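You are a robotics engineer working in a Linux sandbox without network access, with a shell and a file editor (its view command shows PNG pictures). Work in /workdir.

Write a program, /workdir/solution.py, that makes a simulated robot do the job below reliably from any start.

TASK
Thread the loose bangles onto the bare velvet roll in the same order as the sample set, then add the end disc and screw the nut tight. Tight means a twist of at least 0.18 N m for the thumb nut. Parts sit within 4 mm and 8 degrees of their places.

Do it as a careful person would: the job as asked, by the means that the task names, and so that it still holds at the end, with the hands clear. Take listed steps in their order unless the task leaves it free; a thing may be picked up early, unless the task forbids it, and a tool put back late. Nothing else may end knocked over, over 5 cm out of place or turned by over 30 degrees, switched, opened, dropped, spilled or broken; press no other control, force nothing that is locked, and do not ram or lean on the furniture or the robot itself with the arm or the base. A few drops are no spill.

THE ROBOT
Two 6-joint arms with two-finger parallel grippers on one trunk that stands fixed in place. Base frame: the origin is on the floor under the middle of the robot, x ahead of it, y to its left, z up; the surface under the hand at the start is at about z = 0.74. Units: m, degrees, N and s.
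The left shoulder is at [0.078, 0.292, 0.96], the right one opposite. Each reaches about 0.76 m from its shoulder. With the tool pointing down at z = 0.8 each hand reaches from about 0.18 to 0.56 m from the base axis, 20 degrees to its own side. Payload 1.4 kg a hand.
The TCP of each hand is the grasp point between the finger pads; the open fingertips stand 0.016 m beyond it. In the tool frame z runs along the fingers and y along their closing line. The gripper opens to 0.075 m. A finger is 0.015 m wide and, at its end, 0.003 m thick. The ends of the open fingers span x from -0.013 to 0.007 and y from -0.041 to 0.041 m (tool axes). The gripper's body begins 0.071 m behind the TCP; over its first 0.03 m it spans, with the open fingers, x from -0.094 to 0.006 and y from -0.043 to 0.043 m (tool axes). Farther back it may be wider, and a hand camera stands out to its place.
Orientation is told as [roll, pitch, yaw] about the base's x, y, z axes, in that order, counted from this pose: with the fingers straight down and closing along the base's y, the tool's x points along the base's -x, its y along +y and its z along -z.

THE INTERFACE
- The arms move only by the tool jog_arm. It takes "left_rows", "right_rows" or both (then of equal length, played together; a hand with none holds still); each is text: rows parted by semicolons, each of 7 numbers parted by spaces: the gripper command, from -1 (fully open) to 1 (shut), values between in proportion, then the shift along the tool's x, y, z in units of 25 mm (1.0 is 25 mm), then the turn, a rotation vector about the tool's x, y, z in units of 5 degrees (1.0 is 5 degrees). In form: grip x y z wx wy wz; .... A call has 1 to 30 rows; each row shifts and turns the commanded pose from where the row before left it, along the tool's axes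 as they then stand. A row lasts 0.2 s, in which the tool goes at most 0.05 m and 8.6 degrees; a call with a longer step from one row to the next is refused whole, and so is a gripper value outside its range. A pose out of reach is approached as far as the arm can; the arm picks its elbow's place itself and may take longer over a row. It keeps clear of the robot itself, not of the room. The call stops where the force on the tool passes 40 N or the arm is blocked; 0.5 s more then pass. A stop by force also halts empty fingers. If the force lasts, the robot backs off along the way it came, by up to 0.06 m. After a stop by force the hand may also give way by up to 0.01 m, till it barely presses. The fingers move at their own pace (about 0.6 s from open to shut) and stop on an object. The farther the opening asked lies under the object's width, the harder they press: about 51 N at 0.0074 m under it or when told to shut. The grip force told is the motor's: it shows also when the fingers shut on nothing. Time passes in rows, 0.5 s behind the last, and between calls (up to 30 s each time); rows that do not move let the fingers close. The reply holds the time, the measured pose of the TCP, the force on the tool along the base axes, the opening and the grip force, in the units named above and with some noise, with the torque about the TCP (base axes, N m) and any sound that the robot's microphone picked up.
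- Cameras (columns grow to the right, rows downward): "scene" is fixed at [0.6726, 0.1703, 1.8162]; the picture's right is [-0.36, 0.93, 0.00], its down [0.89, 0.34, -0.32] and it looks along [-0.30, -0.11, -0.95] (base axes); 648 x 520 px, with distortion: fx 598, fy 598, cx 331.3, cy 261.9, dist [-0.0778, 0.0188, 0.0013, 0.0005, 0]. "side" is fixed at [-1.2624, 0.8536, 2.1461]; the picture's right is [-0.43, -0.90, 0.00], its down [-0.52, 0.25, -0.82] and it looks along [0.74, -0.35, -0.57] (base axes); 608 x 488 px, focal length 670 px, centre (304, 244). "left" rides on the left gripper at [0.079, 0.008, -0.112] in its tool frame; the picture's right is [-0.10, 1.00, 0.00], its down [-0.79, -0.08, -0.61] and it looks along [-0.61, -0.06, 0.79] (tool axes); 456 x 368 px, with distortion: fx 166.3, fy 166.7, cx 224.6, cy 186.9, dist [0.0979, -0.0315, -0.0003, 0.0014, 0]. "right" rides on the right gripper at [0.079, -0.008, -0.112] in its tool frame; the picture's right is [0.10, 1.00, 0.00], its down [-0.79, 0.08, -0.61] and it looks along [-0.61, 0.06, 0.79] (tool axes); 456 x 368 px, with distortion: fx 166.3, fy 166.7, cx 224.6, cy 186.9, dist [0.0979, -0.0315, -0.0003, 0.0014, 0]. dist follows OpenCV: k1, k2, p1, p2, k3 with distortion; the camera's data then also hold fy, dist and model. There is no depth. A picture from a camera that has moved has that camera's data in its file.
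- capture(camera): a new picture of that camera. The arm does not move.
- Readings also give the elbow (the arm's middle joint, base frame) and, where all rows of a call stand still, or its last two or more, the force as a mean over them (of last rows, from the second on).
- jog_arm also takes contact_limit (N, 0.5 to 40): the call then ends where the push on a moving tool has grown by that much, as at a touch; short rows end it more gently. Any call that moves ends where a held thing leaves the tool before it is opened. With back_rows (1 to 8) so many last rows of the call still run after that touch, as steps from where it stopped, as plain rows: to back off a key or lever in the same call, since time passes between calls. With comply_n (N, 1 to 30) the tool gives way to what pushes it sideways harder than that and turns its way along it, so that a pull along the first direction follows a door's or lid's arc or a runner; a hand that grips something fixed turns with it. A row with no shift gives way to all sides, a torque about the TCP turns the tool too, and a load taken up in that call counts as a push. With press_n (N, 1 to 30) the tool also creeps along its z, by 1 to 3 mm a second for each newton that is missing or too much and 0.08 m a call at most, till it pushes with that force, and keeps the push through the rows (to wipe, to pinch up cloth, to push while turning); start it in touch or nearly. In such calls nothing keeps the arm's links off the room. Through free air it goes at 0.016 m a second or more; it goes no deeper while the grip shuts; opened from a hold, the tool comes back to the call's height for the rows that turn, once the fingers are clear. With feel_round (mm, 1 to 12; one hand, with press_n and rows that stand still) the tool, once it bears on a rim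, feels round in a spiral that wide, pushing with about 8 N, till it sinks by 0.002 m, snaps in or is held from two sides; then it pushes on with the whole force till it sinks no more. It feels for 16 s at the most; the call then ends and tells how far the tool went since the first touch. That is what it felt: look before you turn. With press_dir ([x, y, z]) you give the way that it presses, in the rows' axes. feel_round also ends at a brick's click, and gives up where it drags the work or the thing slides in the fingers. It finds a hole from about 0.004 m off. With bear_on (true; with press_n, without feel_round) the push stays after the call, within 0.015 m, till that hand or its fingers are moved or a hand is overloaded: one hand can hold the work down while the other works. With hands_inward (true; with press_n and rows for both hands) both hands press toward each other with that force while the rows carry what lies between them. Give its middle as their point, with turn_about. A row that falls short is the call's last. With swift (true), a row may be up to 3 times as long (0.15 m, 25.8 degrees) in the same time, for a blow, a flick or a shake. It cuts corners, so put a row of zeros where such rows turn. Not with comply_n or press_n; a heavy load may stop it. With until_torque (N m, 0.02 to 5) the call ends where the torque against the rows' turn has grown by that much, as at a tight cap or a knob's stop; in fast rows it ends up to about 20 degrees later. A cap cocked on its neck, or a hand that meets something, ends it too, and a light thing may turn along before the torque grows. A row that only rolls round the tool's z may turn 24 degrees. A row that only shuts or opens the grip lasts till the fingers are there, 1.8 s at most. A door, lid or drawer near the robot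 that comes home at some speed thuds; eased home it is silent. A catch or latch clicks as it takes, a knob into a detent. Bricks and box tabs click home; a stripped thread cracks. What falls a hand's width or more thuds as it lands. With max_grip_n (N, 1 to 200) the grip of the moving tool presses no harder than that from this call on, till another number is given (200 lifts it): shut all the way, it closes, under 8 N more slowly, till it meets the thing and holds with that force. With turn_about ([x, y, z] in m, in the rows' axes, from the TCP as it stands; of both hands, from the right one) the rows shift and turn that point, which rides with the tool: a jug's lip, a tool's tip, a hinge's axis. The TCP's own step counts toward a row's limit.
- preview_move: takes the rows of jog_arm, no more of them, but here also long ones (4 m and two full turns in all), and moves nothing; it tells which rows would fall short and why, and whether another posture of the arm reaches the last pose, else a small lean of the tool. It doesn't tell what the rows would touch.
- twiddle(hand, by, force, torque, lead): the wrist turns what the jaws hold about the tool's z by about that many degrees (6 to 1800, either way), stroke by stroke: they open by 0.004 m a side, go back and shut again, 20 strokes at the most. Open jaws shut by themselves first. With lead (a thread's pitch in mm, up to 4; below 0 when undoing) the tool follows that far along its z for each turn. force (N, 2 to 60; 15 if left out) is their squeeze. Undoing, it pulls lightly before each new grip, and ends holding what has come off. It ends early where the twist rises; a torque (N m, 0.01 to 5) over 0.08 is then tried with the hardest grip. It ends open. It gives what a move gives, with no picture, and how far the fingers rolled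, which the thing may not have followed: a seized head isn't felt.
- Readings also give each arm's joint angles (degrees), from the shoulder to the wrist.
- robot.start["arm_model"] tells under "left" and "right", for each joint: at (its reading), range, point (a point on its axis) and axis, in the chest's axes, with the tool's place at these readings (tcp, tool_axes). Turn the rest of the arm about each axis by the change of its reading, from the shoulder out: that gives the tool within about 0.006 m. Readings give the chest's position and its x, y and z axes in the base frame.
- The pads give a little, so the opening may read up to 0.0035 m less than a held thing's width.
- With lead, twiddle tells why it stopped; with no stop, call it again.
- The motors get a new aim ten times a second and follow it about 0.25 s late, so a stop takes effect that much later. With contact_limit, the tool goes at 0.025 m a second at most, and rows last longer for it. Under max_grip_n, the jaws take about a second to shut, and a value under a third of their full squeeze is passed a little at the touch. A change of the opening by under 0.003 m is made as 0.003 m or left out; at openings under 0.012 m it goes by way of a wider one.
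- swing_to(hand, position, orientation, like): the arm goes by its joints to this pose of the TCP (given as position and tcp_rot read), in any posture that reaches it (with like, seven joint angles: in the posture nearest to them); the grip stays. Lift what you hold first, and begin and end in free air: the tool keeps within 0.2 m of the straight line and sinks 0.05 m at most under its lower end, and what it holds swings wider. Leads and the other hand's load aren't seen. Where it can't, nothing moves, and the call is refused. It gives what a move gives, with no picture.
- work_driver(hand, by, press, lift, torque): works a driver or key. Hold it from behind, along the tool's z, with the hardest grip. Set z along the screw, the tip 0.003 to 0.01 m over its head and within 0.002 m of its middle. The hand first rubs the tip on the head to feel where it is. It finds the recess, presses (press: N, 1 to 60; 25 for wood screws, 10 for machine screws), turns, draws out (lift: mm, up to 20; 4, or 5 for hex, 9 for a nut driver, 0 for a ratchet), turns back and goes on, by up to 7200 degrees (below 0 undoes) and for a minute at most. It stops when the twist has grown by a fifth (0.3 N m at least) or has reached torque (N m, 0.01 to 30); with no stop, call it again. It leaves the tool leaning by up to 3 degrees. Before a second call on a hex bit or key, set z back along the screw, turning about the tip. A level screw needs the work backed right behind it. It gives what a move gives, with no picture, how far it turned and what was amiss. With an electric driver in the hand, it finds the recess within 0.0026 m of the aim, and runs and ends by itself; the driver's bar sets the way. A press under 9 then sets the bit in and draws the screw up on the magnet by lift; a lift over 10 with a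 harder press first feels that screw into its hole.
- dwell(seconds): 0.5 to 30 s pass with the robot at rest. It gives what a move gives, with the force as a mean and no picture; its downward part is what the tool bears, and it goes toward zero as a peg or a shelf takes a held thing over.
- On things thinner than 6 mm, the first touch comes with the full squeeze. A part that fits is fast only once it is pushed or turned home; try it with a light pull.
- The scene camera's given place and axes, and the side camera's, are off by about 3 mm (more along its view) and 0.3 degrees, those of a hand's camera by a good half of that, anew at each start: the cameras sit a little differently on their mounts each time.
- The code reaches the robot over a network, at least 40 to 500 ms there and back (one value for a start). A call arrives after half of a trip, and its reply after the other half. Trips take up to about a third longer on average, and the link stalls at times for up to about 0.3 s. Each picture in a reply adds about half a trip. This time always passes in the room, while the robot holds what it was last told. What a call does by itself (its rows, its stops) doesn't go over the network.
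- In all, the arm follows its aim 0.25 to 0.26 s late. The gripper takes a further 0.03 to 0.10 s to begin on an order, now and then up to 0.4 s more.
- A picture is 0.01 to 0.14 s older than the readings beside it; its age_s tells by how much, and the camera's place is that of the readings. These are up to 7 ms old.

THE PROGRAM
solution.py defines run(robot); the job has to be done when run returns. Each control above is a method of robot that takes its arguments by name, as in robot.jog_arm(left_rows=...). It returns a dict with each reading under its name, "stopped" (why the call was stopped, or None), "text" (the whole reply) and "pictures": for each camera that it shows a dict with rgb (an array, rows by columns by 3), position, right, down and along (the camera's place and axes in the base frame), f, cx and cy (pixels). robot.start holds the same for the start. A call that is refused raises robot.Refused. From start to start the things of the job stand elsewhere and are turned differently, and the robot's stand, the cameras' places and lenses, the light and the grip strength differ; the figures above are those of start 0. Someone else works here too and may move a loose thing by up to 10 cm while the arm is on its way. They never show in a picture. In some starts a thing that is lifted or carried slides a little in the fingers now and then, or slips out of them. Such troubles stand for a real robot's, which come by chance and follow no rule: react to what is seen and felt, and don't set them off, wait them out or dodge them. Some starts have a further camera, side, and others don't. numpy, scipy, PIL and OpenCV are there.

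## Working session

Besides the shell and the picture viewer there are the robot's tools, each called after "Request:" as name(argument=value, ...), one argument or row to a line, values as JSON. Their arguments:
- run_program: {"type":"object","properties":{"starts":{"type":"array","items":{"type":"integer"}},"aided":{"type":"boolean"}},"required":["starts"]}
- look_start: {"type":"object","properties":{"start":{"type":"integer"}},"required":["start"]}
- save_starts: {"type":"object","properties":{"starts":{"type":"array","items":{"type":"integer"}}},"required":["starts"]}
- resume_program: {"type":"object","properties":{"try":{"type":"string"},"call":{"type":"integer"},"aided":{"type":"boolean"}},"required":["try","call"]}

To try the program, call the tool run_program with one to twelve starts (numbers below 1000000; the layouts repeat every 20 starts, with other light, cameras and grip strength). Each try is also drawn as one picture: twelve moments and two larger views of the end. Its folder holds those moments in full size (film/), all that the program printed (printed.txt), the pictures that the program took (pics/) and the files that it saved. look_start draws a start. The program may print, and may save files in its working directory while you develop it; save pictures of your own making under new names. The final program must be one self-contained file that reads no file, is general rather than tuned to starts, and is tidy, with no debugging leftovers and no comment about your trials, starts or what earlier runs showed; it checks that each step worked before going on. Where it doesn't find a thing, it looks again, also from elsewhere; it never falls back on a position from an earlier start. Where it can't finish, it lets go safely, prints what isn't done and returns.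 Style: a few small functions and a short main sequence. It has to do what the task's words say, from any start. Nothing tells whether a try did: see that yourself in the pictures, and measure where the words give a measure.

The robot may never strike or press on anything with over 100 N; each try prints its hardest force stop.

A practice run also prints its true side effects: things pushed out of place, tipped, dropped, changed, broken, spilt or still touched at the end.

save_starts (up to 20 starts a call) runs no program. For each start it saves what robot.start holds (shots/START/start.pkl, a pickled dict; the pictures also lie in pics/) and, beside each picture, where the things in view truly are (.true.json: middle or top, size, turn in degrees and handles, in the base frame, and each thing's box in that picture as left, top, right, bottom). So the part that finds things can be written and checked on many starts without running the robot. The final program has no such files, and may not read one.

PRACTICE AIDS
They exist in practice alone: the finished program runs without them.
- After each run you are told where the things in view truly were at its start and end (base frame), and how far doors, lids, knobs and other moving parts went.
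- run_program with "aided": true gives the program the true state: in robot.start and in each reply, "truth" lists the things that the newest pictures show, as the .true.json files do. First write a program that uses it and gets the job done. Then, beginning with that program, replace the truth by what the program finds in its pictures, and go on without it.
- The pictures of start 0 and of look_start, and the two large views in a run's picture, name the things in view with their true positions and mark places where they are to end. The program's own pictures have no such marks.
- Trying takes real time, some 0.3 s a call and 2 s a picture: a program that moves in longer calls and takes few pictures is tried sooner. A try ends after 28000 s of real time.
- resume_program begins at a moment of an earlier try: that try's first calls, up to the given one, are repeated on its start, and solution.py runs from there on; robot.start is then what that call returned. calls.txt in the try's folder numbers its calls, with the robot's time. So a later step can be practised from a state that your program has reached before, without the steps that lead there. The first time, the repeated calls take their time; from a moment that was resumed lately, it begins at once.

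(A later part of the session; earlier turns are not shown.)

```bash
cd /workdir && cat src/40_world.py src/50_arm.py
```

```text
# ---------------------------------------------------------------- map and self-calibration

# How far an arm's readings may be off: six joint offsets, two sags, the mount, the camera's place and turn.
DOUBT = np.array([0.5, 1, 1, 3.5, 2, 3.5, 0.5, 0.4] + [0.01] * 3 + [0.002] * 3 + [0.2] * 3)
PLAY = np.array([0.06, 0.06, 0.06, 0.1, 0.1, 0.1])  # degrees of backlash


class Thing:
    """A part or a stand on the map; its place is kept in the world's filter."""

    def __init__(self, world, sight):
        self.world, self.slot = world, len(world.state) + np.arange(3)
        self.votes, self.checked = Counter({sight.kind: 0}), False
        world.state, world.cover = np.append(world.state, sight.centre), np.pad(world.cover, (0, 3))
        self.put(sight.centre)

    @property
    def kind(self):
        return self.votes.most_common(1)[0][0]

    @property
    def place(self):
        return self.world.state[self.slot]

    @property
    def axis(self):
        return unit(self.tilts) if angle(unit(self.tilts), UP) > 5 else UP

    def put(self, place):
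        """Forget where it was: it lies about here, on the board or the table."""
        loose = self.kind in HEIGHT
        cover = self.world.cover
        cover[self.slot] = cover[:, self.slot] = 0
        cover[self.slot, self.slot] = np.square([0.05, 0.05, 0.007 if loose else 0.0005])
        self.world.state[self.slot] = [*place[:2], BOARD + (HEIGHT[self.kind] / 2 - 0.002 if loose else 0)]
        self.tilts = 1e-6 * UP  # weighted sum of the axes seen

    def loosen(self):
        """Let the next pictures count for more than the earlier ones."""
        self.world.cover[self.slot, self.slot] += 0.003 ** 2
        self.tilts = unit(self.tilts) * 0.1


class World:
    """One Kalman filter for both arms' errors and the places of all things seen."""

    def __init__(self):
        self.state, self.cover = np.zeros(2 * len(DOUBT)), np.diag(np.tile(DOUBT, 2) ** 2)
        self.things, self.stands, self.vacated = [], {}, []
        self.stack, self.parts = (), ()  # the parts on the roll, and all that belong there

    def screens(self):
        return [(stand(*(self.stack if kind == "roll" else FULL)), thing.place, UP) for kind, thing in self.stands.items()]

    def match(self, sights, reach):
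        """Pair sights with the things on the map; what is not on it yet is added."""
        pairs = {}
        for sight in sights:
            def distance(thing):
                return apart(thing.place, sight.centre) * (1 if thing.kind == sight.kind else reach / 0.035)

            thing = min(self.things, key=distance, default=None)
            if thing is None or distance(thing) > reach:
                thing = Thing(self, sight)
                self.things.append(thing)
            pairs.setdefault(thing, sight)
        return pairs

    def take_in(self, arm, view, pairs):
        """Learn from what one picture shows; the nearer a thing, the more its kind and tilt count."""
        points = []
        for thing, sight in pairs.items():
            weight = (sight.quality * 0.3 / np.linalg.norm(sight.centre - view.eye)) ** 3
            thing.votes[sight.kind] += weight
            for height in [0.0, ROLL_TOP] if sight.kind == "roll" else [0.0]:
                points.append((thing, height, view.axes.T @ (sight.centre + height * sight.axis - view.eye)))
            if sight.kind == thing.kind:
                thing.tilts = thing.tilts + weight * sight.axis
        if points:
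            self.update(arm, view.q, points)

    def update(self, arm, q, sights):
        """Take in points seen from joint angles `q`: (thing, height above its place, point in the camera's frame)."""
        state = self.state
        self.cover[arm.slot[:6], arm.slot[:6]] += 0.02 ** 2  # the offsets change a little with the posture
        for _ in range(3):
            trials = state[arm.slot] + np.vstack([0 * DOUBT, np.diag(DOUBT * 1e-3)])
            eyes, axes = arm.camera(q, trials)
            H, miss = np.zeros((len(sights), 3, len(state))), np.zeros((len(sights), 3))
            noise = np.zeros((len(sights), 3, len(sights), 3))
            for i, (thing, height, point) in enumerate(sights):
                expected = apply(axes.transpose(0, 2, 1), state[thing.slot] + height * UP - eyes)
                H[i][:, arm.slot] = (expected[1:] - expected[0]).T / (DOUBT * 1e-3)
                H[i][:, thing.slot], miss[i] = axes[0].T, point - expected[0]
                far, depth = np.linalg.norm(point), dict(nut=0.04, pearl=0.025, ruby=0.02, sample=0.03).get(thing.kind, 0.01)
                own = (0.0003 ** 2 + (0.002 * far) ** 2) * np.eye(3) + depth ** 2 * (1 + (far / 0.25) ** 2) * np.outer(point, point)
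                noise[i, :, i] = own * max(1, miss[i] @ np.linalg.solve(own, miss[i]) / 9 if state is not self.state else 1)
            H, noise = H.reshape(-1, len(state)), noise.reshape(miss.size, -1)
            play = H[:, arm.slot[:6]] * PLAY
            gain = np.linalg.solve(H @ self.cover @ H.T + noise + play @ play.T, H @ self.cover).T
            state = self.state + gain @ (miss.ravel() + H @ (state - self.state))
        self.state, self.cover = state, self.cover - gain @ H @ self.cover
        self.cover = (self.cover + self.cover.T) / 2


# ---------------------------------------------------------------- arms

OPEN = 0.075
TRAVEL = 1.0  # height at which the hands pass over everything
FRICTION = np.array([1.2, 3.0, 3.0, 2.0, 2.0, 2.0])  # degrees by which a free joint may trail its aim


Held = namedtuple("Held", "kind centre lean")  # a part's middle in the tool's frame, and the lean at which it is level


class Setback(Exception):
    """A step did not work, and may be tried again."""


class Arm:
    """One arm. Joint angles are as the motors read them; places and axes are true ones."""

    def __init__(self, robot, side, world):
        self.robot, self.side, self.world = robot, side, world
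        self.out = 1 if side == "left" else -1
        self.slot = np.arange(len(DOUBT)) + len(DOUBT) * (side == "right")
        self.chain = Chain(robot.start["arm_model"][side], np.array(robot.start["chest position"]))
        self.read(robot.start)
        (p, R), (eye, axes) = self.chain.pose(self.q), camera_pose(robot.start["pictures"][side])
        self.mount = R.T @ (eye - p), R.T @ axes
        self.aim, self.lead, self.gap = self.q, np.zeros(6), OPEN
        self.held = None
        self.other, self.parked = None, False

    def read(self, reply):
        self.reply = {key[len(self.side) + 1:]: value for key, value in reply.items() if key.startswith(self.side)}
        roll, pitch, yaw = self.reply["tcp_rot"]
        self.q = self.chain.angles(np.array(self.reply["position"]), tool_axes(yaw, -pitch, roll))

    def offsets(self, q, errors):
        reach = (apart(self.chain.pose(q)[0], self.chain.shoulder) - 0.35) / 0.15
        return errors[..., :6] + errors[..., 6:8] @ np.eye(6)[1:3] * reach[..., None]

    def true(self, q, errors=None):
        errors = self.world.state[self.slot] if errors is None else errors
        p, R = self.chain.pose(q + self.offsets(q, errors))
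        return p + errors[..., 8:11], R

    def camera(self, q, errors=None):
        errors = self.world.state[self.slot] if errors is None else errors
        p, R = self.true(q, errors)
        return p + apply(R, self.mount[0] + errors[..., 11:14]), R @ self.mount[1] @ turn(errors[..., 14:17])

    def angles(self, p, R):
        errors = self.world.state[self.slot]
        q = self.chain.angles(p - errors[8:11], R)
        return q - self.offsets(np.nan_to_num(q) - errors[:6], errors)

    def picture(self):
        return dict(self.robot.capture(camera=self.side)["pictures"][self.side], gap=self.reply["finger_gap"])

    def look(self):
        return View(self.picture(), self)

    def send(self, aims, **options):
        """Run through joint aims, in rows short enough for jog_arm; returns why it stopped, if it did."""
        aims = np.vstack([self.aim, aims]).clip(self.chain.low + 0.2, self.chain.high - 0.2)
        if np.isnan(aims).any():
            raise Setback("a pose is out of reach")
        counts = (abs(np.diff(aims, axis=0)) @ [1.5, 1.3, 1.2, 1, 1, 1] / 8.2).astype(int) + 1
        aims = np.vstack([self.aim] + [np.linspace(a, b, n + 1)[1:] for a, b, n in zip(aims, aims[1:], counts)])
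        p, R = self.chain.pose(aims)
        back = R[:-1].transpose(0, 2, 1)
        rows = np.column_stack([np.full(len(back), 1 - 2 * self.gap / OPEN), apply(back, np.diff(p, axis=0)) / 0.025,
                                Rotation.from_matrix(back @ R[1:]).as_rotvec(degrees=True) / 5])
        for first in range(0, len(rows), 30):
            text = ";".join(" ".join(f"{value:.5f}" for value in row) for row in rows[first:first + 30])
            reply = self.robot.jog_arm(**{self.side + "_rows": text}, **options)
            self.read(reply)
            self.aim = self.q if reply["stopped"] else aims[-1]
            if reply["stopped"]:
                return reply["stopped"]

    def follow(self, aims):
        stopped = self.send(aims)
        if stopped:
            raise Setback(f"the {self.side} arm stopped: {stopped}")
        self.lead = (self.aim - self.q).clip(-FRICTION, FRICTION)

    def creep(self, p, R):
        """A short step, aimed beyond the goal by as much as the joints have been trailing."""
        lead = self.lead
        self.follow([self.angles(p, R) + lead])
        self.lead = lead + 0.7 * (self.lead - lead)

    def slide(self, by):
        """Shift the hand along a straight line."""
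        p, R = self.true(self.q)
        self.follow(self.angles(p + np.linspace(0, 1, 5)[1:, None] * by, R))

    def grip(self, gap):
        self.gap = gap
        self.send([self.aim] * 2)

    def column(self, p, R):
        """Joint angles from a pose straight up to the height of travel, leaning outward as far as the reach needs."""
        rise = np.maximum(TRAVEL - p[..., 2], 0)[..., None, None] * np.linspace(0, 1, 7)[:, None]
        tips = turn(np.cross(unit((p - self.chain.shoulder) * [1, 1, 0]), UP)[..., None, :], np.arange(0, 60, 2.5))
        q = self.angles(p[..., None, None, :] + rise[..., None] * UP, (tips @ R[..., None, :, :])[..., None, :, :, :])
        least = np.argmax(self.chain.margin(q) > 2, axis=-1)
        return np.take_along_axis(q, least[..., None, None], axis=-2)[..., 0, :]

    def visit(self, p, R):
        """Up, across and down to a pose, once the other arm is out of the way."""
        if not self.other.parked:
            self.other.park()
        self.parked = False
        here, axes = self.true(self.q)
        near = np.linalg.norm(p - here) < 0.02 and Rotation.from_matrix(axes.T @ R).magnitude() < 0.3
        self.follow([self.angles(p, R)] if near else np.vstack([self.column(here, axes), self.column(p, R)[::-1]]))

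    def park(self):
        rest = self.column(np.array([0.2, 0.52 * self.out, TRAVEL + 0.01]), tool_axes(30 * self.out, 0))
        self.follow(np.vstack([self.column(*self.true(self.q)), rest[-1]]))
        self.parked = True


# ---------------------------------------------------------------- planning

GRIP = np.array([0.001, 0, 0.012])  # the point of the tool that goes onto a part's axis
TIP = np.array([0.007, 0, 0.016])  # the fingers' lowest corner
FINGER = [(-0.009, 0.0395, 0.012, 0.004), (0.003, 0.0395, 0.012, 0.004), (-0.02, 0.044, -0.01, 0.009), (0, 0.044, -0.01, 0.008),
          (-0.04, 0.046, -0.03, 0.01), (-0.005, 0.046, -0.035, 0.012), (-0.075, 0.05, -0.06, 0.016),
          (-0.04, 0.05, -0.06, 0.016), (-0.005, 0.05, -0.06, 0.016), (-0.07, 0.02, -0.098, 0.028), (-0.02, 0.02, -0.098, 0.028)]
HAND = np.array([(x, side * y, z, r) for x, y, z, r in FINGER for side in (1, -1)]
                + [(0.04, 0, -0.12, 0.025), (0.085, 0, -0.12, 0.026), (-0.044, 0, -0.166, 0.045)])  # balls that fill the hand
HOVER = 0.04
YAWS, LEANS = np.arange(-100.0, 101, 10), np.arange(4.0, 33, 4)


def clearance(arm, q, skip=None):
    """Room round the hand at joint angles `q`: to the robot's platform and the stands, and to the loose parts."""
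    q = np.nan_to_num(q)
    p, R = arm.true(q)
    motor = p + apply(R, arm.chain.wrist + apply(turn(UP, -q[..., 5]), -0.055 * X))
    balls = np.concatenate([p[..., None, :] + HAND[:, :3] @ np.swapaxes(R, -1, -2), motor[..., None, :]], axis=-2)
    radii = np.append(HAND[:, 3], 0.04)

    def beside(place, radius, top):
        return np.maximum(apart(balls, place) - radius, balls[..., 2] - top)

    fixed = [np.linalg.norm((np.abs(balls) - [0.16, 0.44, 0.852]).clip(0), axis=-1)]
    for thing in arm.world.stands.values():
        fixed.append(beside(thing.place, 0.056, BOARD + BASE_TOP) + 0.008)
        if thing is not skip:
            fixed.append(beside(thing.place, 0.031, BOARD + 0.193))
    if "sample" in arm.world.stands:
        fixed += [beside(arm.world.stands["sample"].place + [-0.062, y, 0], 0.012, BOARD + 0.045) + 0.008 for y in (-0.025, 0, 0.025)]
    loose = [beside(thing.place, SHAPES[thing.kind].corner[:, 0].max(), thing.place[2] + 0.015)
             for thing in arm.world.things if thing is not skip]
    return [(np.min(gaps + [balls[..., 0] * 0 + 1], axis=0) - radii).min(-1) for gaps in (fixed, loose)]


def merit(arm, p, R, skip=None, rise=HOVER):
    """How good these poses are, to be reached from straight above; far below zero where they will not do."""
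    q = np.concatenate([arm.angles(p, R)[..., None, :], arm.column(p + rise * UP, R)], axis=-2)
    margin = np.minimum(arm.chain.margin(q[..., 0, :]), arm.chain.margin(arm.angles(p + rise * UP, R)))
    fixed, loose = (gaps.min(-1) for gaps in clearance(arm, q, skip))
    value = np.minimum(margin, 12) / 12 + np.minimum(fixed, 0.025) * 100 + np.minimum(loose, 0.008) * 200 - abs(q[..., 0, 5]) / 150
    return value - 100 * ((margin < 2.5) | (arm.chain.margin(q).min(-1) < 1) | (fixed < 0.002))


def holding(kind, centre, axis, R):
    """Where the tool stands when it holds a part, with the fingertips just off the ground."""
    slope = abs(R[..., 2, 1]) * 0.01
    up = dict(ruby=0.004, nut=0.002).get(kind, 0.0008) + slope - HEIGHT[kind] / 2 - apply(R, TIP - GRIP) @ axis
    return centre - apply(R, GRIP) + up[..., None] * axis


def grasps(arm, kind, centre, axis=UP, skip=None, rise=HOVER):
    """For each lean, the best orientation in which to hold a part at this place, and its merit."""
    R = frame(axis) @ tool_axes(heading(centre - arm.chain.shoulder) + YAWS, LEANS[:, None])
    value = merit(arm, holding(kind, centre, axis, R), R, skip, rise) - 2 * abs(R[..., 2, 1])
    return R[np.arange(len(R)), value.argmax(1)], value.max(1)


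def plan_pick(arms, kind, centre, axis=UP, skip=None):
    """Merit, arm and orientation for taking a part; if at all possible such that this hand can put it on the roll."""
    options = []
    for arm in arms:
        roll = arm.world.stands["roll"]
        R, here = grasps(arm, kind, centre, axis, skip)
        there = grasps(arm, kind, roll.place + (STUD_TOP - 0.04 * (kind in BANGLES)) * UP, UP, roll, 0.05)[1]
        value = here + np.maximum(there, -20) - abs(LEANS - 16) / 20
        options.append((value.max(), arm, R[value.argmax()]))
    return max(options, key=lambda option: option[0])


def plan_carry(arm, centre, skip=None, rise=HOVER):
    """Merit and yaw for holding the part in the hand level at this place."""
    yaws = heading(centre - arm.chain.shoulder) + YAWS
    R = tool_axes(yaws, arm.held.lean)
    value = merit(arm, centre - apply(R, arm.held.centre), R, skip, rise)
    return value.max(), yaws[value.argmax()]
```

```bash
cd /workdir && cat src/60_job.py dev/x_thread.py dev/dbg.py dev/rec.py dev/build.sh
```

```text
# ---------------------------------------------------------------- finding things

TOUR = [(0.27, 0.42, 10), (0.45, 0.42, 75), (0.40, 0.42, -40), (0.47, 0.25, -80),
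        (0.36, 0.24, 35), (0.27, 0.20, -10), (0.44, 0.08, -95), (0.27, 0.04, -15)]


def tour(arms, shift):
    """Pictures from all over the table; `shift` gives other points of view."""
    shots = []
    for arm in sorted(arms, key=lambda arm: arm.parked):
        for x, y, yaw in TOUR:
            place = np.array([x + 0.02 * shift, arm.out * (y + 0.05 * shift), TRAVEL])
            arm.visit(place, tool_axes(arm.out * (yaw + 12 * shift), 0))
            shots.append((arm, arm.picture()))
    return shots


def calibrate(world, shots):
    """Learn the arms' errors from the coloured bangles, which show plainly even in a wrongly placed picture."""
    for arm, picture in shots:
        view = View(picture, arm)
        sights = [sight for sight in loose_parts(view, ["green"]) if sight.kind in HUES and sight.quality > 0.68]
        world.take_in(arm, view, world.match(sights, 0.1))
    world.things.clear()


def map_stands(world, shots):
    for kind in {"roll", "sample"} - set(world.stands):
        seen = []
        for arm, picture in shots:
            view = View(picture, arm)
            view.screens = []
            sights = [recognise_stand(view, kind, guess) for guess in stand_guesses(view)]
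            seen += [(sight, arm, view) for sight in sights if sight.quality > 0.45]
        if seen:
            support = [sum(b.quality - 0.4 for b, _, _ in seen if apart(a.centre, b.centre) < 0.015) + a.quality for a, _, _ in seen]
            sight, arm, view = seen[np.argmax(support)]
            world.stands[kind] = Thing(world, sight)
            world.take_in(arm, view, {world.stands[kind]: sight})


def map_parts(world, shots):
    world.things.clear()
    for arm, picture in shots:
        view = View(picture, arm)
        world.take_in(arm, view, world.match(loose_parts(view), 0.05))


def survey(arms):
    """Learn the arms' errors, and put the stands and the loose parts on the map."""
    world = arms[0].world
    for shift in (0, 1, -1):
        shots = tour(arms, shift)
        calibrate(world, shots)
        map_stands(world, shots)
        if len(world.stands) == 2:
            return map_parts(world, shots)
    raise Setback("the roll or the sample set is not in sight")


def side_views(arms, thing):
    """Poses from which a stand shows from the side, the best first."""
    options = []
    for arm in arms:
        R = tool_axes(heading(thing.place - arm.chain.shoulder) + YAWS, 32.0)
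        p = thing.place + 0.14 * UP - 0.085 * unit(R[..., 2] * [1, 1, 0])
        options += [(value, arm, *pose) for value, *pose in zip(merit(arm, p, R), p, R) if value > -50]
    return [option[1:] for option in sorted(options, key=lambda option: -option[0])]


def find_stand(view, kind):
    """A stand as it shows in this picture; if it has been moved, the map is put right."""
    world = view.world
    thing = world.stands[kind]
    view.screens = [screen for screen in view.screens if apart(screen[1], thing.place) > 0 or screen[1][2] > BOARD + 0.05]
    sight = recognise_stand(view, kind, thing.place, world.stack, sway=1)
    if sight.quality < 0.5:
        others = [recognise_stand(view, kind, guess, world.stack) for guess in stand_guesses(view) if apart(guess, thing.place) < 0.12]
        sight = max([sight] + others, key=lambda sight: sight.quality)
    if sight.quality < 0.4:
        raise Setback(f"the {kind} does not show")
    if apart(sight.centre, thing.place) > 0.005:
        thing.put(sight.centre)
    return sight


def readings(arms, kind):
    """The bangles on a stand, as read from one side after another."""
    thing = arms[0].world.stands[kind]
    for first in (0, 4, 8, 2, 6):
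        for arm, p, R in side_views(arms, thing)[first:first + 1]:
            arm.visit(p, R)
            view = arm.look()
            try:
                sight = find_stand(view, kind)
            except Setback:
                continue
            dbg('read', view, sight, read_stack(view, sight.centre, sight.axis))
            yield read_stack(view, sight.centre, sight.axis)


def read_sample(arms):
    """The order of the sample set, once two readings agree."""
    seen = []
    for order in readings(arms, "sample"):
        if order and order in seen:
            return order
        seen.append(order)
    raise Setback("the sample set cannot be read")


# ---------------------------------------------------------------- taking and carrying parts

SQUEEZE = dict(gold=0.0575, pearl=0.0575, green=0.057, blue=0.057, teal=0.057, ruby=0.0575, disc=0.054, nut=0.023)


def inspect(arm, thing, R):
    """Hover over a part and look at it and its neighbours; what is not there is taken off the map."""
    world = arm.world
    arm.visit(holding(thing.kind, thing.place, thing.axis, R) + HOVER * UP, R)
    view = arm.look()
    pairs = world.match(loose_parts(view, known=[recognise_tilted(view, thing.kind, thing.place)]), 0.05)
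    for other, sight in pairs.items():
        if apart(other.place, sight.centre) > 0.01:
            other.put(sight.centre)
    thing.loosen()
    world.take_in(arm, view, pairs)
    thing.checked = thing in pairs
    dbg('inspect', view, pairs.get(thing), thing)
    if not thing.checked:
        world.things.remove(thing)
    return thing.checked and pairs[thing].kind == thing.kind


def candidates(world, kind):
    """Parts taken to be of this kind; else those of which the map has more than the set needs."""
    surplus = Counter(thing.kind for thing in world.things) + Counter(world.stack) - Counter(world.parts)
    return ([thing for thing in world.things if thing.kind == kind]
            or [thing for thing in world.things if surplus[thing.kind] and not thing.checked])


def find_part(arms, kind):
    """A part of this kind, seen from close by; where none is found, the table is searched from other places."""
    world = arms[0].world
    for shift in (1, -1, 0, None):
        for _ in range(8):
            plans = [(*plan_pick(arms, thing.kind, thing.place, thing.axis, thing), thing) for thing in candidates(world, kind)]
            plans = [plan for plan in plans if plan[0] > -50]
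            if not plans:
                break
            _, arm, R, thing = max(plans, key=lambda plan: plan[0] + 10 * min(plan[3].votes[kind], 0.3))
            if inspect(arm, thing, R) and thing.kind == kind:
                return thing
        if shift is not None:
            map_parts(world, tour(arms, shift))
    raise Setback(f"no {kind} part is found within reach")


def pick(arms, thing):
    """Take a part from outside with a light grip, and lift it; returns the arm that holds it."""
    world, kind = thing.world, thing.kind
    value, arm, R = plan_pick(arms, kind, thing.place, thing.axis, thing)
    if value < -50:
        raise Setback(f"the {kind} part is out of reach")
    tilt = frame(thing.axis).T @ R
    arm.visit(holding(kind, thing.place, thing.axis, R) + HOVER * UP, R)
    for rise, look in (0.026, True), (0.015, False), (0.007, True), (0.002, False), (0, False):
        R = frame(thing.axis) @ tilt
        arm.creep(holding(kind, thing.place, thing.axis, R) + rise * thing.axis, R)
        if look:
            view = arm.look()
            sight = recognise(view, kind, thing.place, thing.axis)
            dbg('track', view, sight, thing)
            if sight.kind != kind or sight.quality < 0.4 or apart(sight.centre, thing.place) > 0.008:
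                raise Setback(f"the {kind} part is not where it was")
            world.take_in(arm, view, {thing: sight})
    p, R = arm.true(arm.q)
    arm.held = Held(kind, R.T @ (thing.place - p) * [1, 0, 1], np.degrees(np.arcsin(-R[:, 0] @ thing.axis)))
    dbg('grip', arm, thing)
    arm.grip(SQUEEZE[kind])
    world.things.remove(thing)
    world.vacated.append(thing.place)
    arm.slide(HOVER * UP)
    see_held(arm, arm.look())
    return arm


def see_held(arm, view):
    """Measure how the part sits in the fingers; returns its middle."""
    (p, R), (kind, centre, lean) = view.tool, arm.held
    axis = R @ tool_axes(0, lean)[2]
    fits = [fit(view, SHAPES[kind], p + R @ centre, axis, slack=0.003, sway=0.5 if kind == "nut" else 3)]
    if fits[0][2] < 0.55:
        fits += [fit(view, SHAPES[kind], p + R @ (centre + shift), turn(R[:, 1], tip) @ axis, slack=0.005)
                 for shift in (0.004 * X, -0.004 * X, 0.004 * UP) for tip in (-15, 0, 15)]
    middle, axis, quality = max(fits, key=lambda found: found[2])
    dbg('held', view, Sight(kind, middle, axis, quality), arm)
    if quality < 0.35:
        raise Setback(f"the {kind} part is not in the fingers")
    arm.held = Held(kind, R.T @ (middle - p), np.degrees(np.arcsin(-R[:, 0] @ axis)))
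    view.screens.append((SHAPES[kind], middle, axis))
    return middle


def let_go(arm):
    arm.grip(OPEN)
    arm.held = None
    arm.slide(0.03 * UP)


def free_spots(world):
    """Clear places on the board, between the roll and the parts that lie on it; nearest to the robot's middle first."""
    roll = world.stands["roll"].place
    ends = [thing.place for thing in world.things + [world.stands["sample"]]] + world.vacated
    spots = np.array([roll + (end - roll) * share for end in ends for share in np.linspace(0.3, 1, 8)])
    room = np.min([apart(spots, thing.place) - (0.08 if thing.kind in HEIGHT else 0.12)
                   for thing in world.things + list(world.stands.values())], axis=0)
    spots = spots[room > 0] * [1, 1, 0] + BOARD * UP
    return spots[np.argsort(apart(spots, np.array([0.33, 0, 0])))]


def set_down(arm):
    """Lay the part in the hand on a clear place from which it can go onto the roll."""
    world, kind = arm.world, arm.held.kind
    for spot in free_spots(world) + HEIGHT[kind] / 2 * UP:
        value, yaw = plan_carry(arm, spot)
        if value > -50 and plan_pick([arm, arm.other], kind, spot)[0] > -5:
            R = tool_axes(yaw, arm.held.lean)
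            p = spot - R @ arm.held.centre
            arm.visit(p + HOVER * UP, R)
            see_held(arm, arm.look())
            for rise in (0.02, 0.008, 0.002, -0.001):
                arm.creep(p + rise * UP, R)
            world.things.append(Thing(world, Sight(kind, spot, UP, 0)))
            world.things[-1].votes[kind] = 1
            return let_go(arm)
    raise Setback(f"there is no clear place for the {kind} part")


# ---------------------------------------------------------------- putting parts on the roll

def lower(arm, yaw, heights):
    """Lower the part in the hand along the roll's axis, steering by what each picture shows."""
    world = arm.world
    R = tool_axes(yaw, arm.held.lean)
    arm.visit(world.stands["roll"].place + heights[0] * UP - R @ arm.held.centre, R)
    for height in [*heights[1:], None]:
        view = arm.look()
        middle = see_held(arm, view)
        roll = find_stand(view, "roll")
        top = roll.centre + ROLL_TOP * roll.axis
        dbg('lower', view, roll, middle, top)
        if height is None:
            return middle[2] - top[2] + ROLL_TOP
        R = tool_axes(yaw, arm.held.lean)
        arm.creep(top + (height - ROLL_TOP) * UP - R @ arm.held.centre, R)


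def fetch(arms, kind, height):
    """Get a part into a hand that can bring it to this height on the roll; returns that arm and its yaw there."""
    roll = arms[0].world.stands["roll"]
    for _ in range(3):
        arm = pick(arms, find_part(arms, kind))
        value, yaw = plan_carry(arm, roll.place + height * UP, roll, 0.06)
        if value > -50:
            return arm, yaw
        set_down(arm)
    raise Setback(f"no hand can bring the {kind} part to the roll")


def thread(arms, kind):
    world = arms[0].world
    seat = BASE_TOP + sum(HEIGHT[part] for part in world.stack)
    bottoms = np.array([0.195, 0.185, 0.176, 0.168, 0.162, 0.156, 0.150, 0.142, 0.134, 0.126])
    heights = np.unique(np.maximum(bottoms, seat + 0.003))[::-1] + HEIGHT[kind] / 2
    arm, yaw = fetch(arms, kind, heights[-1])
    lower(arm, yaw, heights)
    let_go(arm)
    world.stack += (kind,)
    if world.stack not in readings([arm, arm.other], "roll"):
        raise Setback(f"the {kind} bangle has not gone down the roll")


def start_up(arms):
    """Lift both hands away from whatever stands before them, and park them."""
    for arm in arms:
        if arm.true(arm.q)[0][2] < TRAVEL - 0.01:
            arm.slide([-0.025, 0, 0.03])
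        arm.park()

def run(robot):
    world = World()
    arms = [Arm(robot, side, world) for side in ("left", "right")]
    arms[0].other, arms[1].other = arms[::-1]
    start_up(arms); survey(arms)
    order=read_sample(arms); world.parts=order+('disc','nut')
    for kind in order:
        print('=====',kind); thread(arms,kind)
    for a in arms: a.park()


# ======== DEV ONLY: debugging hook ========
def _mm(v): return '(%s)'%' '.join('%+.1f'%x for x in np.asarray(v)*1000)
def _true(name,near):
    T=[t for t in (_LOG[-1]['truth'] or []) if name in t['name']]
    return min(T,key=lambda t:np.linalg.norm(np.array(t['centre'])-near)) if T else None
def _tr(name,near):
    t=_true(name,near); return '' if t is None else 'T%s tilt %d'%(_mm(near-t['centre']),t['tilt'])
def dbg(what,*a):
    if isinstance(a[0],View): e=_LOG[-1]; e['state']=a[0].world.state[:34].copy() if 'state' not in e else e['state']; e['stack']=a[0].world.stack; v=a[0]; e['eye']=v.eye,v.axes,v.tool; N=e['note']
    if what=='read': N['read']=tuple(a[1]); print('read',a[1].kind,'q%.2f'%a[1].quality,' '.join(a[2]))
    elif what in('inspect','track'):
        s,t=a[1:]; N[what]=s and tuple(s)
        print(what,_LOG[-1]['side'],t.kind,t.place.round(3),'tilt %.0f'%angle(t.axis,UP),*(['none'] if s is None else [s.kind,'q%.2f'%s.quality,'d',_mm(s.centre-t.place),'tilt %.0f'%angle(s.axis,UP)]),_tr(t.kind,t.place))
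    elif what=='grip':
        arm,t=a; p,R=arm.true(arm.q); print('grip miss',_mm(p-holding(t.kind,t.place,t.axis,R)),'held',_mm(arm.held.centre),'lean %.1f'%arm.held.lean)
    elif what=='held':
        s,arm=a[1:]; p,R=v.tool; N['held']=tuple(s); N['msg']='%s q%.2f in %s lean %.1f roll %.1f gap %.1f F%.1f'%(s.kind,s.quality,_mm(R.T@(s.centre-p)),np.degrees(np.arcsin(-R[:,0]@s.axis)),np.degrees(np.arcsin(R[:,1]@s.axis)),v.gap*1000,arm.reply['finger_force'])
        if apart(s.centre,v.world.stands['roll'].place)>.03 or s.quality<.35: print('held',N['msg'],_tr(s.kind,s.centre))
    elif what=='lower':
        roll,mid,top=a[1:]; N['roll']=tuple(roll); y=unit(v.tool[1][:,1]*[1,1,0]); F=np.array([np.cross(y,UP),y,UP]); k=N['held'][0]; t=_true(k,mid); r=_true('bare',roll.centre); extra=''
        if t and r: extra='TRUE %s tilt %d/%d'%(_mm(F@(np.array(t['centre'])-r['centre']+.09*UP)),t['tilt'],r['tilt'])
        print('  low',_mm(F@(mid-top+ROLL_TOP*UP)),'q%.2f t%.1f z%+.1f'%(roll.quality,angle(roll.axis,UP),(roll.centre[2]-BOARD)*1000),N['msg'],extra)
    else: print(what,*a)


# ======== DEV ONLY: recording wrapper ========
import pickle as _pickle, builtins as _b, traceback as _tb, time as _time
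np.set_printoptions(precision=4,suppress=True,linewidth=220)
_OUT=open('out.txt','w'); _LOG=[]; _N=[0,0.]
def print(*a,**k): _b.print('[%d|%d|%.0f]'%(_N[0],len(_LOG),_N[1]),*a,file=_OUT,flush=True)
class _Rec:
    def __init__(s,robot): s._r=robot; s.start=robot.start; s.Refused=robot.Refused; s.last=dict(robot.start); s.truth=robot.start.get('truth')
    def __getattr__(s,name):
        f=getattr(s._r,name)
        def call(**k):
            r=f(**k); _N[0]+=1
            if r.get('truth') is not None: s.truth=r['truth']
            if name=='capture':
                _LOG.append(dict(call=_N[0],side=k['camera'],pic=r['pictures'][k['camera']],truth=r.get('truth'),read={a:b for a,b in s.last.items() if a.startswith(('left','right'))},note={}))
            else: s.last=r; _N[1]=r.get('time_s',0)
            if r.get('stopped'): print('STOPPED',r['stopped'])
            for l in r.get('text','').split('\n'):
                if l.startswith('heard'): print(l)
            return r
        return call
_run=run
def run(robot):
    rec=_Rec(robot); t0=_time.process_time()
    try: _run(rec)
    except Exception: print(_tb.format_exc()); raise
    finally:
        print('cpu',_time.process_time()-t0); _pickle.dump(dict(log=_LOG,start=robot.start,extra=globals().get('_EXTRA')),open('log.pkl','wb'))
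#!/bin/bash
# usage: build.sh file...   (dev build with recorder)
cd /workdir; cat "$@" dev/rec.py > solution.py; python3 -m py_compile solution.py
```

```bash
cd /workdir && cat dev/off.py dev/sh.py dev/o.sh; ls runs | tail -12; dev/o.sh 018 2>/dev/null | head -120
```

```text
import pickle,sys,glob,time
for f in ('10_geometry','20_shapes','30_vision','40_world'): exec(open(f'/workdir/src/{f}.py').read())
sys.path.insert(0,'/workdir/dev')
from v1 import mont
np.set_printoptions(precision=4,suppress=True,linewidth=220)
exec(open('/workdir/src/50_arm.py').read())
class _R:
    def __init__(s,start): s.start=start
class OArm(Arm):
    def __init__(s,start,side,world): super().__init__(_R(start),side,world)
    def view(s,pic,gap=.075):
        v=View(dict(pic,gap=gap),s); return v
def setup(run):
    D=load(run); W=World(); A={h:OArm(D['start'],h,W) for h in('left','right')}
    if isinstance(D['extra'],dict) and 'state' in D['extra']: W.state=D['extra']['state'][:34].copy()
    return D,W,A
def vw(D,W,A,i):
    e=D['log'][i]
    if 'state' in e: W.state[:34]=e['state']
    return A[e['side']].view(e['pic'],e['read'][e['side']+'_finger_gap'])
def load(run): return pickle.load(open(f'/workdir/runs/{run}/log.pkl','rb'))
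def kind_of(name):
    for k in list(HEIGHT)+['sample','roll']:
        if k in name: return k
def truths(T):
    return [(kind_of(t['name']),np.array([*t['centre'][:2],np.mean(t['foot_top_z']) if kind_of(t['name']) in HEIGHT else t['foot_top_z'][0]]),t['tilt']) for t in T if kind_of(t['name'])]
def draw(v,items,k=2,box=None):
    im=cv2.resize((v.rgb-12).astype(np.uint8),None,fx=k,fy=k,interpolation=cv2.INTER_CUBIC)
    for shape,c,ax,txt in items:
        P,T,W,sh=edges(v,shape,c,ax)
        if len(P):
            for (x,y),w in zip((v.pixel(c+P@frame(ax).T)+.5)*k-.5,W): cv2.circle(im,(int(x*16),int(y*16)),10 if k<5 else 24,(255,0,0) if w>.5 else (0,255,255),-1,cv2.LINE_AA,4)
        x,y=np.int32((v.pixel(c)+.5)*k).clip(-999,9999); cv2.putText(im,txt,(int(x)+8,int(y)),0,.5,(255,255,0),1,cv2.LINE_AA)
    return im if box is None else im[int(box[2]*k):int(box[3]*k),int(box[0]*k):int(box[1]*k)]
def hue0(c): return c[0]-c[1],c[2]-c[1]
"""sh.py RUN idxlist [half=60] [k=3]: crops with the fits noted at run time"""
from off import *
run=sys.argv[1]; D,W,A=setup(run); idx=eval(sys.argv[2]); s=int(sys.argv[3]) if len(sys.argv)>3 else 60; k=float(sys.argv[4]) if len(sys.argv)>4 else 3; ims=[]
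for i in idx:
    e=D['log'][i]; v=vw(D,W,A,i); N=e['note']; items=[]
    for key in('inspect','track','held','roll','read'):
        if N.get(key):
            kind,c,ax,q=N[key]; items.append((SHAPES.get(kind) or stand(*(e['stack'] if kind=='roll' else FULL)),c,ax,''))
    cx,cy=228,165
    if s>150: box=None
    else: box=(cx-s,cx+s,cy-s,cy+s)
    im=draw(v,items if '-n' not in sys.argv else [],k,box).copy(); cv2.putText(im,str(i),(4,16),0,.6,(255,255,0),2); ims.append(im)
mont(ims,max(1,1600//ims[0].shape[1]),'view/a.png')
#!/bin/bash
for r in "$@"; do echo "## $r"; grep -v -e '^  File' -e '^    ' -e '^$' -e Traceback /workdir/runs/$r/out.txt | cut -c1-200; done
014_start112
014_start116
014_start117
014_start118
015_start106
016_start106
017_start203
017_start206
017_start207
017_start212
018_start200
018_start203
## 018
```

```bash
cd /workdir && dev/o.sh 018_start203 018_start200; cat dev/oracle.py | head -40
```

```text
## 018_start203
[50|17|172] read sample q0.63 gold teal pearl blue green ruby green blue pearl teal gold
[52|18|179] read sample q0.62 gold teal pearl blue green ruby green blue pearl teal gold
[52|18|179] ===== gold
[55|19|189] inspect right gold [ 0.376 -0.234  0.755] tilt 0 gold q0.71 d (-0.3 +0.1 +0.8) tilt 1 T(-1.4 +1.1 -1.0) tilt 0
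[58|20|194] track right gold [ 0.376 -0.234  0.755] tilt 0 gold q0.69 d (-0.7 -0.3 +0.7) tilt 0 T(-1.4 +1.1 -1.0) tilt 0
[61|21|196] track right gold [ 0.375 -0.234  0.755] tilt 0 gold q0.70 d (-1.2 +0.0 +1.1) tilt 0 T(-1.7 +1.0 -0.7) tilt 0
[63|21|197] grip miss (-0.3 -1.4 +0.3) held (+1.4 +0.0 +14.3) lean 23.9
[64|21|199] STOPPED stopped in row 2 (right hand): the held thing left the tool; the commanded pose is now the measured one
[66|22|200] held gold q0.71 in (-2.2 +0.8 +18.9) lean 23.4 roll 0.1 gap 57.2 F4.8 T(+2.8 +2.7 -1.9) tilt 1
[69|23|212]   low (+1.7 -1.6 +187.6) q0.73 t0.6 z+1.7 gold q0.75 in (-3.1 +1.0 +20.6) lean 22.5 roll -0.0 gap 57.2 F4.6 TRUE (-6.7 -2.2 +194.0) tilt 2/0
[71|24|212]   low (+1.2 -0.4 +191.4) q0.71 t0.6 z+1.4 gold q0.78 in (-3.6 +1.0 +21.6) lean 21.9 roll -0.1 gap 57.2 F4.7 TRUE (-8.1 -0.4 +198.0) tilt 1/0
[73|25|214]   low (+1.2 +1.4 +182.5) q0.72 t0.5 z+1.3 gold q0.77 in (-3.9 +1.0 +22.2) lean 21.6 roll -0.2 gap 57.2 F4.6 TRUE (-8.5 +1.0 +190.0) tilt 2/0
[75|26|214]   low (-0.2 +1.9 +172.5) q0.70 t0.4 z+1.3 gold q0.75 in (-4.2 +1.0 +22.6) lean 21.7 roll -0.3 gap 57.2 F4.3 TRUE (-10.3 +1.9 +180.0) tilt 2/0
[77|27|216]   low (+1.6 +1.9 +167.4) q0.73 t0.4 z+1.6 gold q0.75 in (-4.5 +1.0 +23.0) lean 21.5 roll -0.3 gap 57.2 F5.0 TRUE (-8.5 +1.0 +175.0) tilt 2/0
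[79|28|216]   low (-0.8 +2.1 +158.2) q0.73 t0.4 z+2.4 gold q0.68 in (-4.4 +1.0 +22.7) lean 18.3 roll -0.2 gap 57.2 F5.4 TRUE (-10.7 +1.0 +167.0) tilt 0/0
[81|29|218]   low (+0.9 +1.9 +166.9) q0.71 t0.3 z+0.6 gold q0.76 in (-4.5 +1.0 +23.2) lean 18.0 roll -0.5 gap 57.2 F4.8 TRUE (-9.4 +1.4 +175.0) tilt 1/0
[83|30|219]   low (-0.2 +1.5 +153.7) q0.72 t0.3 z+1.5 gold q0.63 in (-4.3 +1.1 +22.8) lean 10.5 roll -0.8 gap 56.8 F4.3 TRUE (-9.8 +0.5 +163.0) tilt 5/0
<run_path>.Setback: a pose is out of reach
[83|30|219] cpu 52.749342572
## 018_start200
[51|17|196] read sample q0.63 gold teal pearl blue green ruby green blue pearl teal gold
[57|18|222] read sample q0.58 gold teal pearl blue green ruby green blue pearl teal gold
[57|18|222] ===== gold
[60|19|233] inspect left gold [ 0.239 -0.114  0.756] tilt 0 gold q0.68 d (+0.9 +0.7 +1.8) tilt 1 T(+1.5 -5.0 +0.2) tilt 0
[64|20|247] track left gold [ 0.239 -0.114  0.756] tilt 0 gold q0.61 d (+1.0 -0.4 -0.1) tilt 1 T(+1.5 -5.0 +0.2) tilt 0
[67|21|250] track left gold [ 0.24  -0.114  0.756] tilt 0 ruby q0.48 d (+0.4 -1.4 -7.3) tilt 4 T(+1.8 -5.0 +0.2) tilt 0
<run_path>.Setback: the gold part is not where it was
[67|21|250] cpu 46.313139587
"""bearing-only calibration against the truth; caches in runs/X/oracle.pkl"""
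from off import *
from scipy.optimize import least_squares
import os
def colour(v,shape,c,ax):
    R=frame(ax); P=c+shape.surface((v.eye-c)@R)@R.T; P=P[v.framed(P)]
    return np.median(v.colours(P),0) if len(P) else np.zeros(3)
def all_truth(D):
    T={}
    for e in [D['start']]+D['log'][:16]:
        for k,c,t in truths(e['truth'] or []): T.setdefault((k,tuple((c[:2]*30).round())),(k,c,t))
    return list(T.values())
def entry_gap(e): return e['read'][e['side']+'_finger_gap'] if 'read' in e else e['gap']
def oracle(run,fresh=False):
    D=load(run); W=World(); A={h:OArm(D['start'],h,W) for h in('left','right')}; T=all_truth(D); f=f'/workdir/runs/{run}/oracle.pkl'
    E=[e for e in D['log'] if e['side'] in A]
    if os.path.exists(f) and not fresh: W.state=pickle.load(open(f,'rb')); return D,A,T,E
    for a in A.values():
        for it in range(3):
            obs=[]
            for e in E:
                if e['side']!=a.side: continue
                v=a.view(e['pic'],entry_gap(e)); Tn=[t for t in truths(e['truth']) if t[0] in('blue','green','teal','gold') and t[1][2]<.76]
                if it==0:
                    for p,sc in zip(*round_things(v,.755,.028,(.016,.041))):
                        if sc<.35 or not Tn: break
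                        c,ax,q=fit(v,SHAPES['green'],p); k,ct,tl=min(Tn,key=lambda t:np.linalg.norm(t[1]-c))
                        if q>.45 and np.linalg.norm(ct-c)<.06: obs.append((v.q,ct,unit(v.axes.T@(c-v.eye))))
                else:
                    for k,ct,tl in Tn:
                        if unit(v.eye-ct)[2]<.45 or edges(v,SHAPES[k],ct,UP)[3]<.9: continue
                        c,ax,q=fit(v,SHAPES[k],ct)
                        if q>.5: obs.append((v.q,ct,unit(v.axes.T@(c-v.eye))))
            if not obs: continue
            Q,C,M=map(np.array,zip(*obs)); U,inv=np.unique(Q,axis=0,return_inverse=True)
            def res(z):
                cams=[a.camera(q,z*DOUBT) for q in U]; eye=np.array([c[0] for c in cams])[inv]; ax=np.array([c[1] for c in cams])[inv]
                d=apply(ax.transpose(0,2,1),C-eye); return np.r_[((unit(d)-M)/np.hypot(.002,.0005/np.linalg.norm(d,axis=1))[:,None]).ravel(),z]
            o=least_squares(res,W.state[a.slot]/DOUBT,loss='soft_l1',max_nfev=20); W.state[a.slot]=o.x*DOUBT
        x=W.state[a.slot]; print(run,a.side,len(obs),'med',np.median(np.linalg.norm(o.fun[:-17].reshape(-1,3),axis=1)).round(2),x[:8].round(1),(x[8:14]*1000).round(1),x[14:].round(2))
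```

```bash
cd /workdir && rm -f view/*.png; python3 dev/sh.py 018_start203 "[20,21,22,25]" 70 5.5 -n
```

```text
(no output)
```

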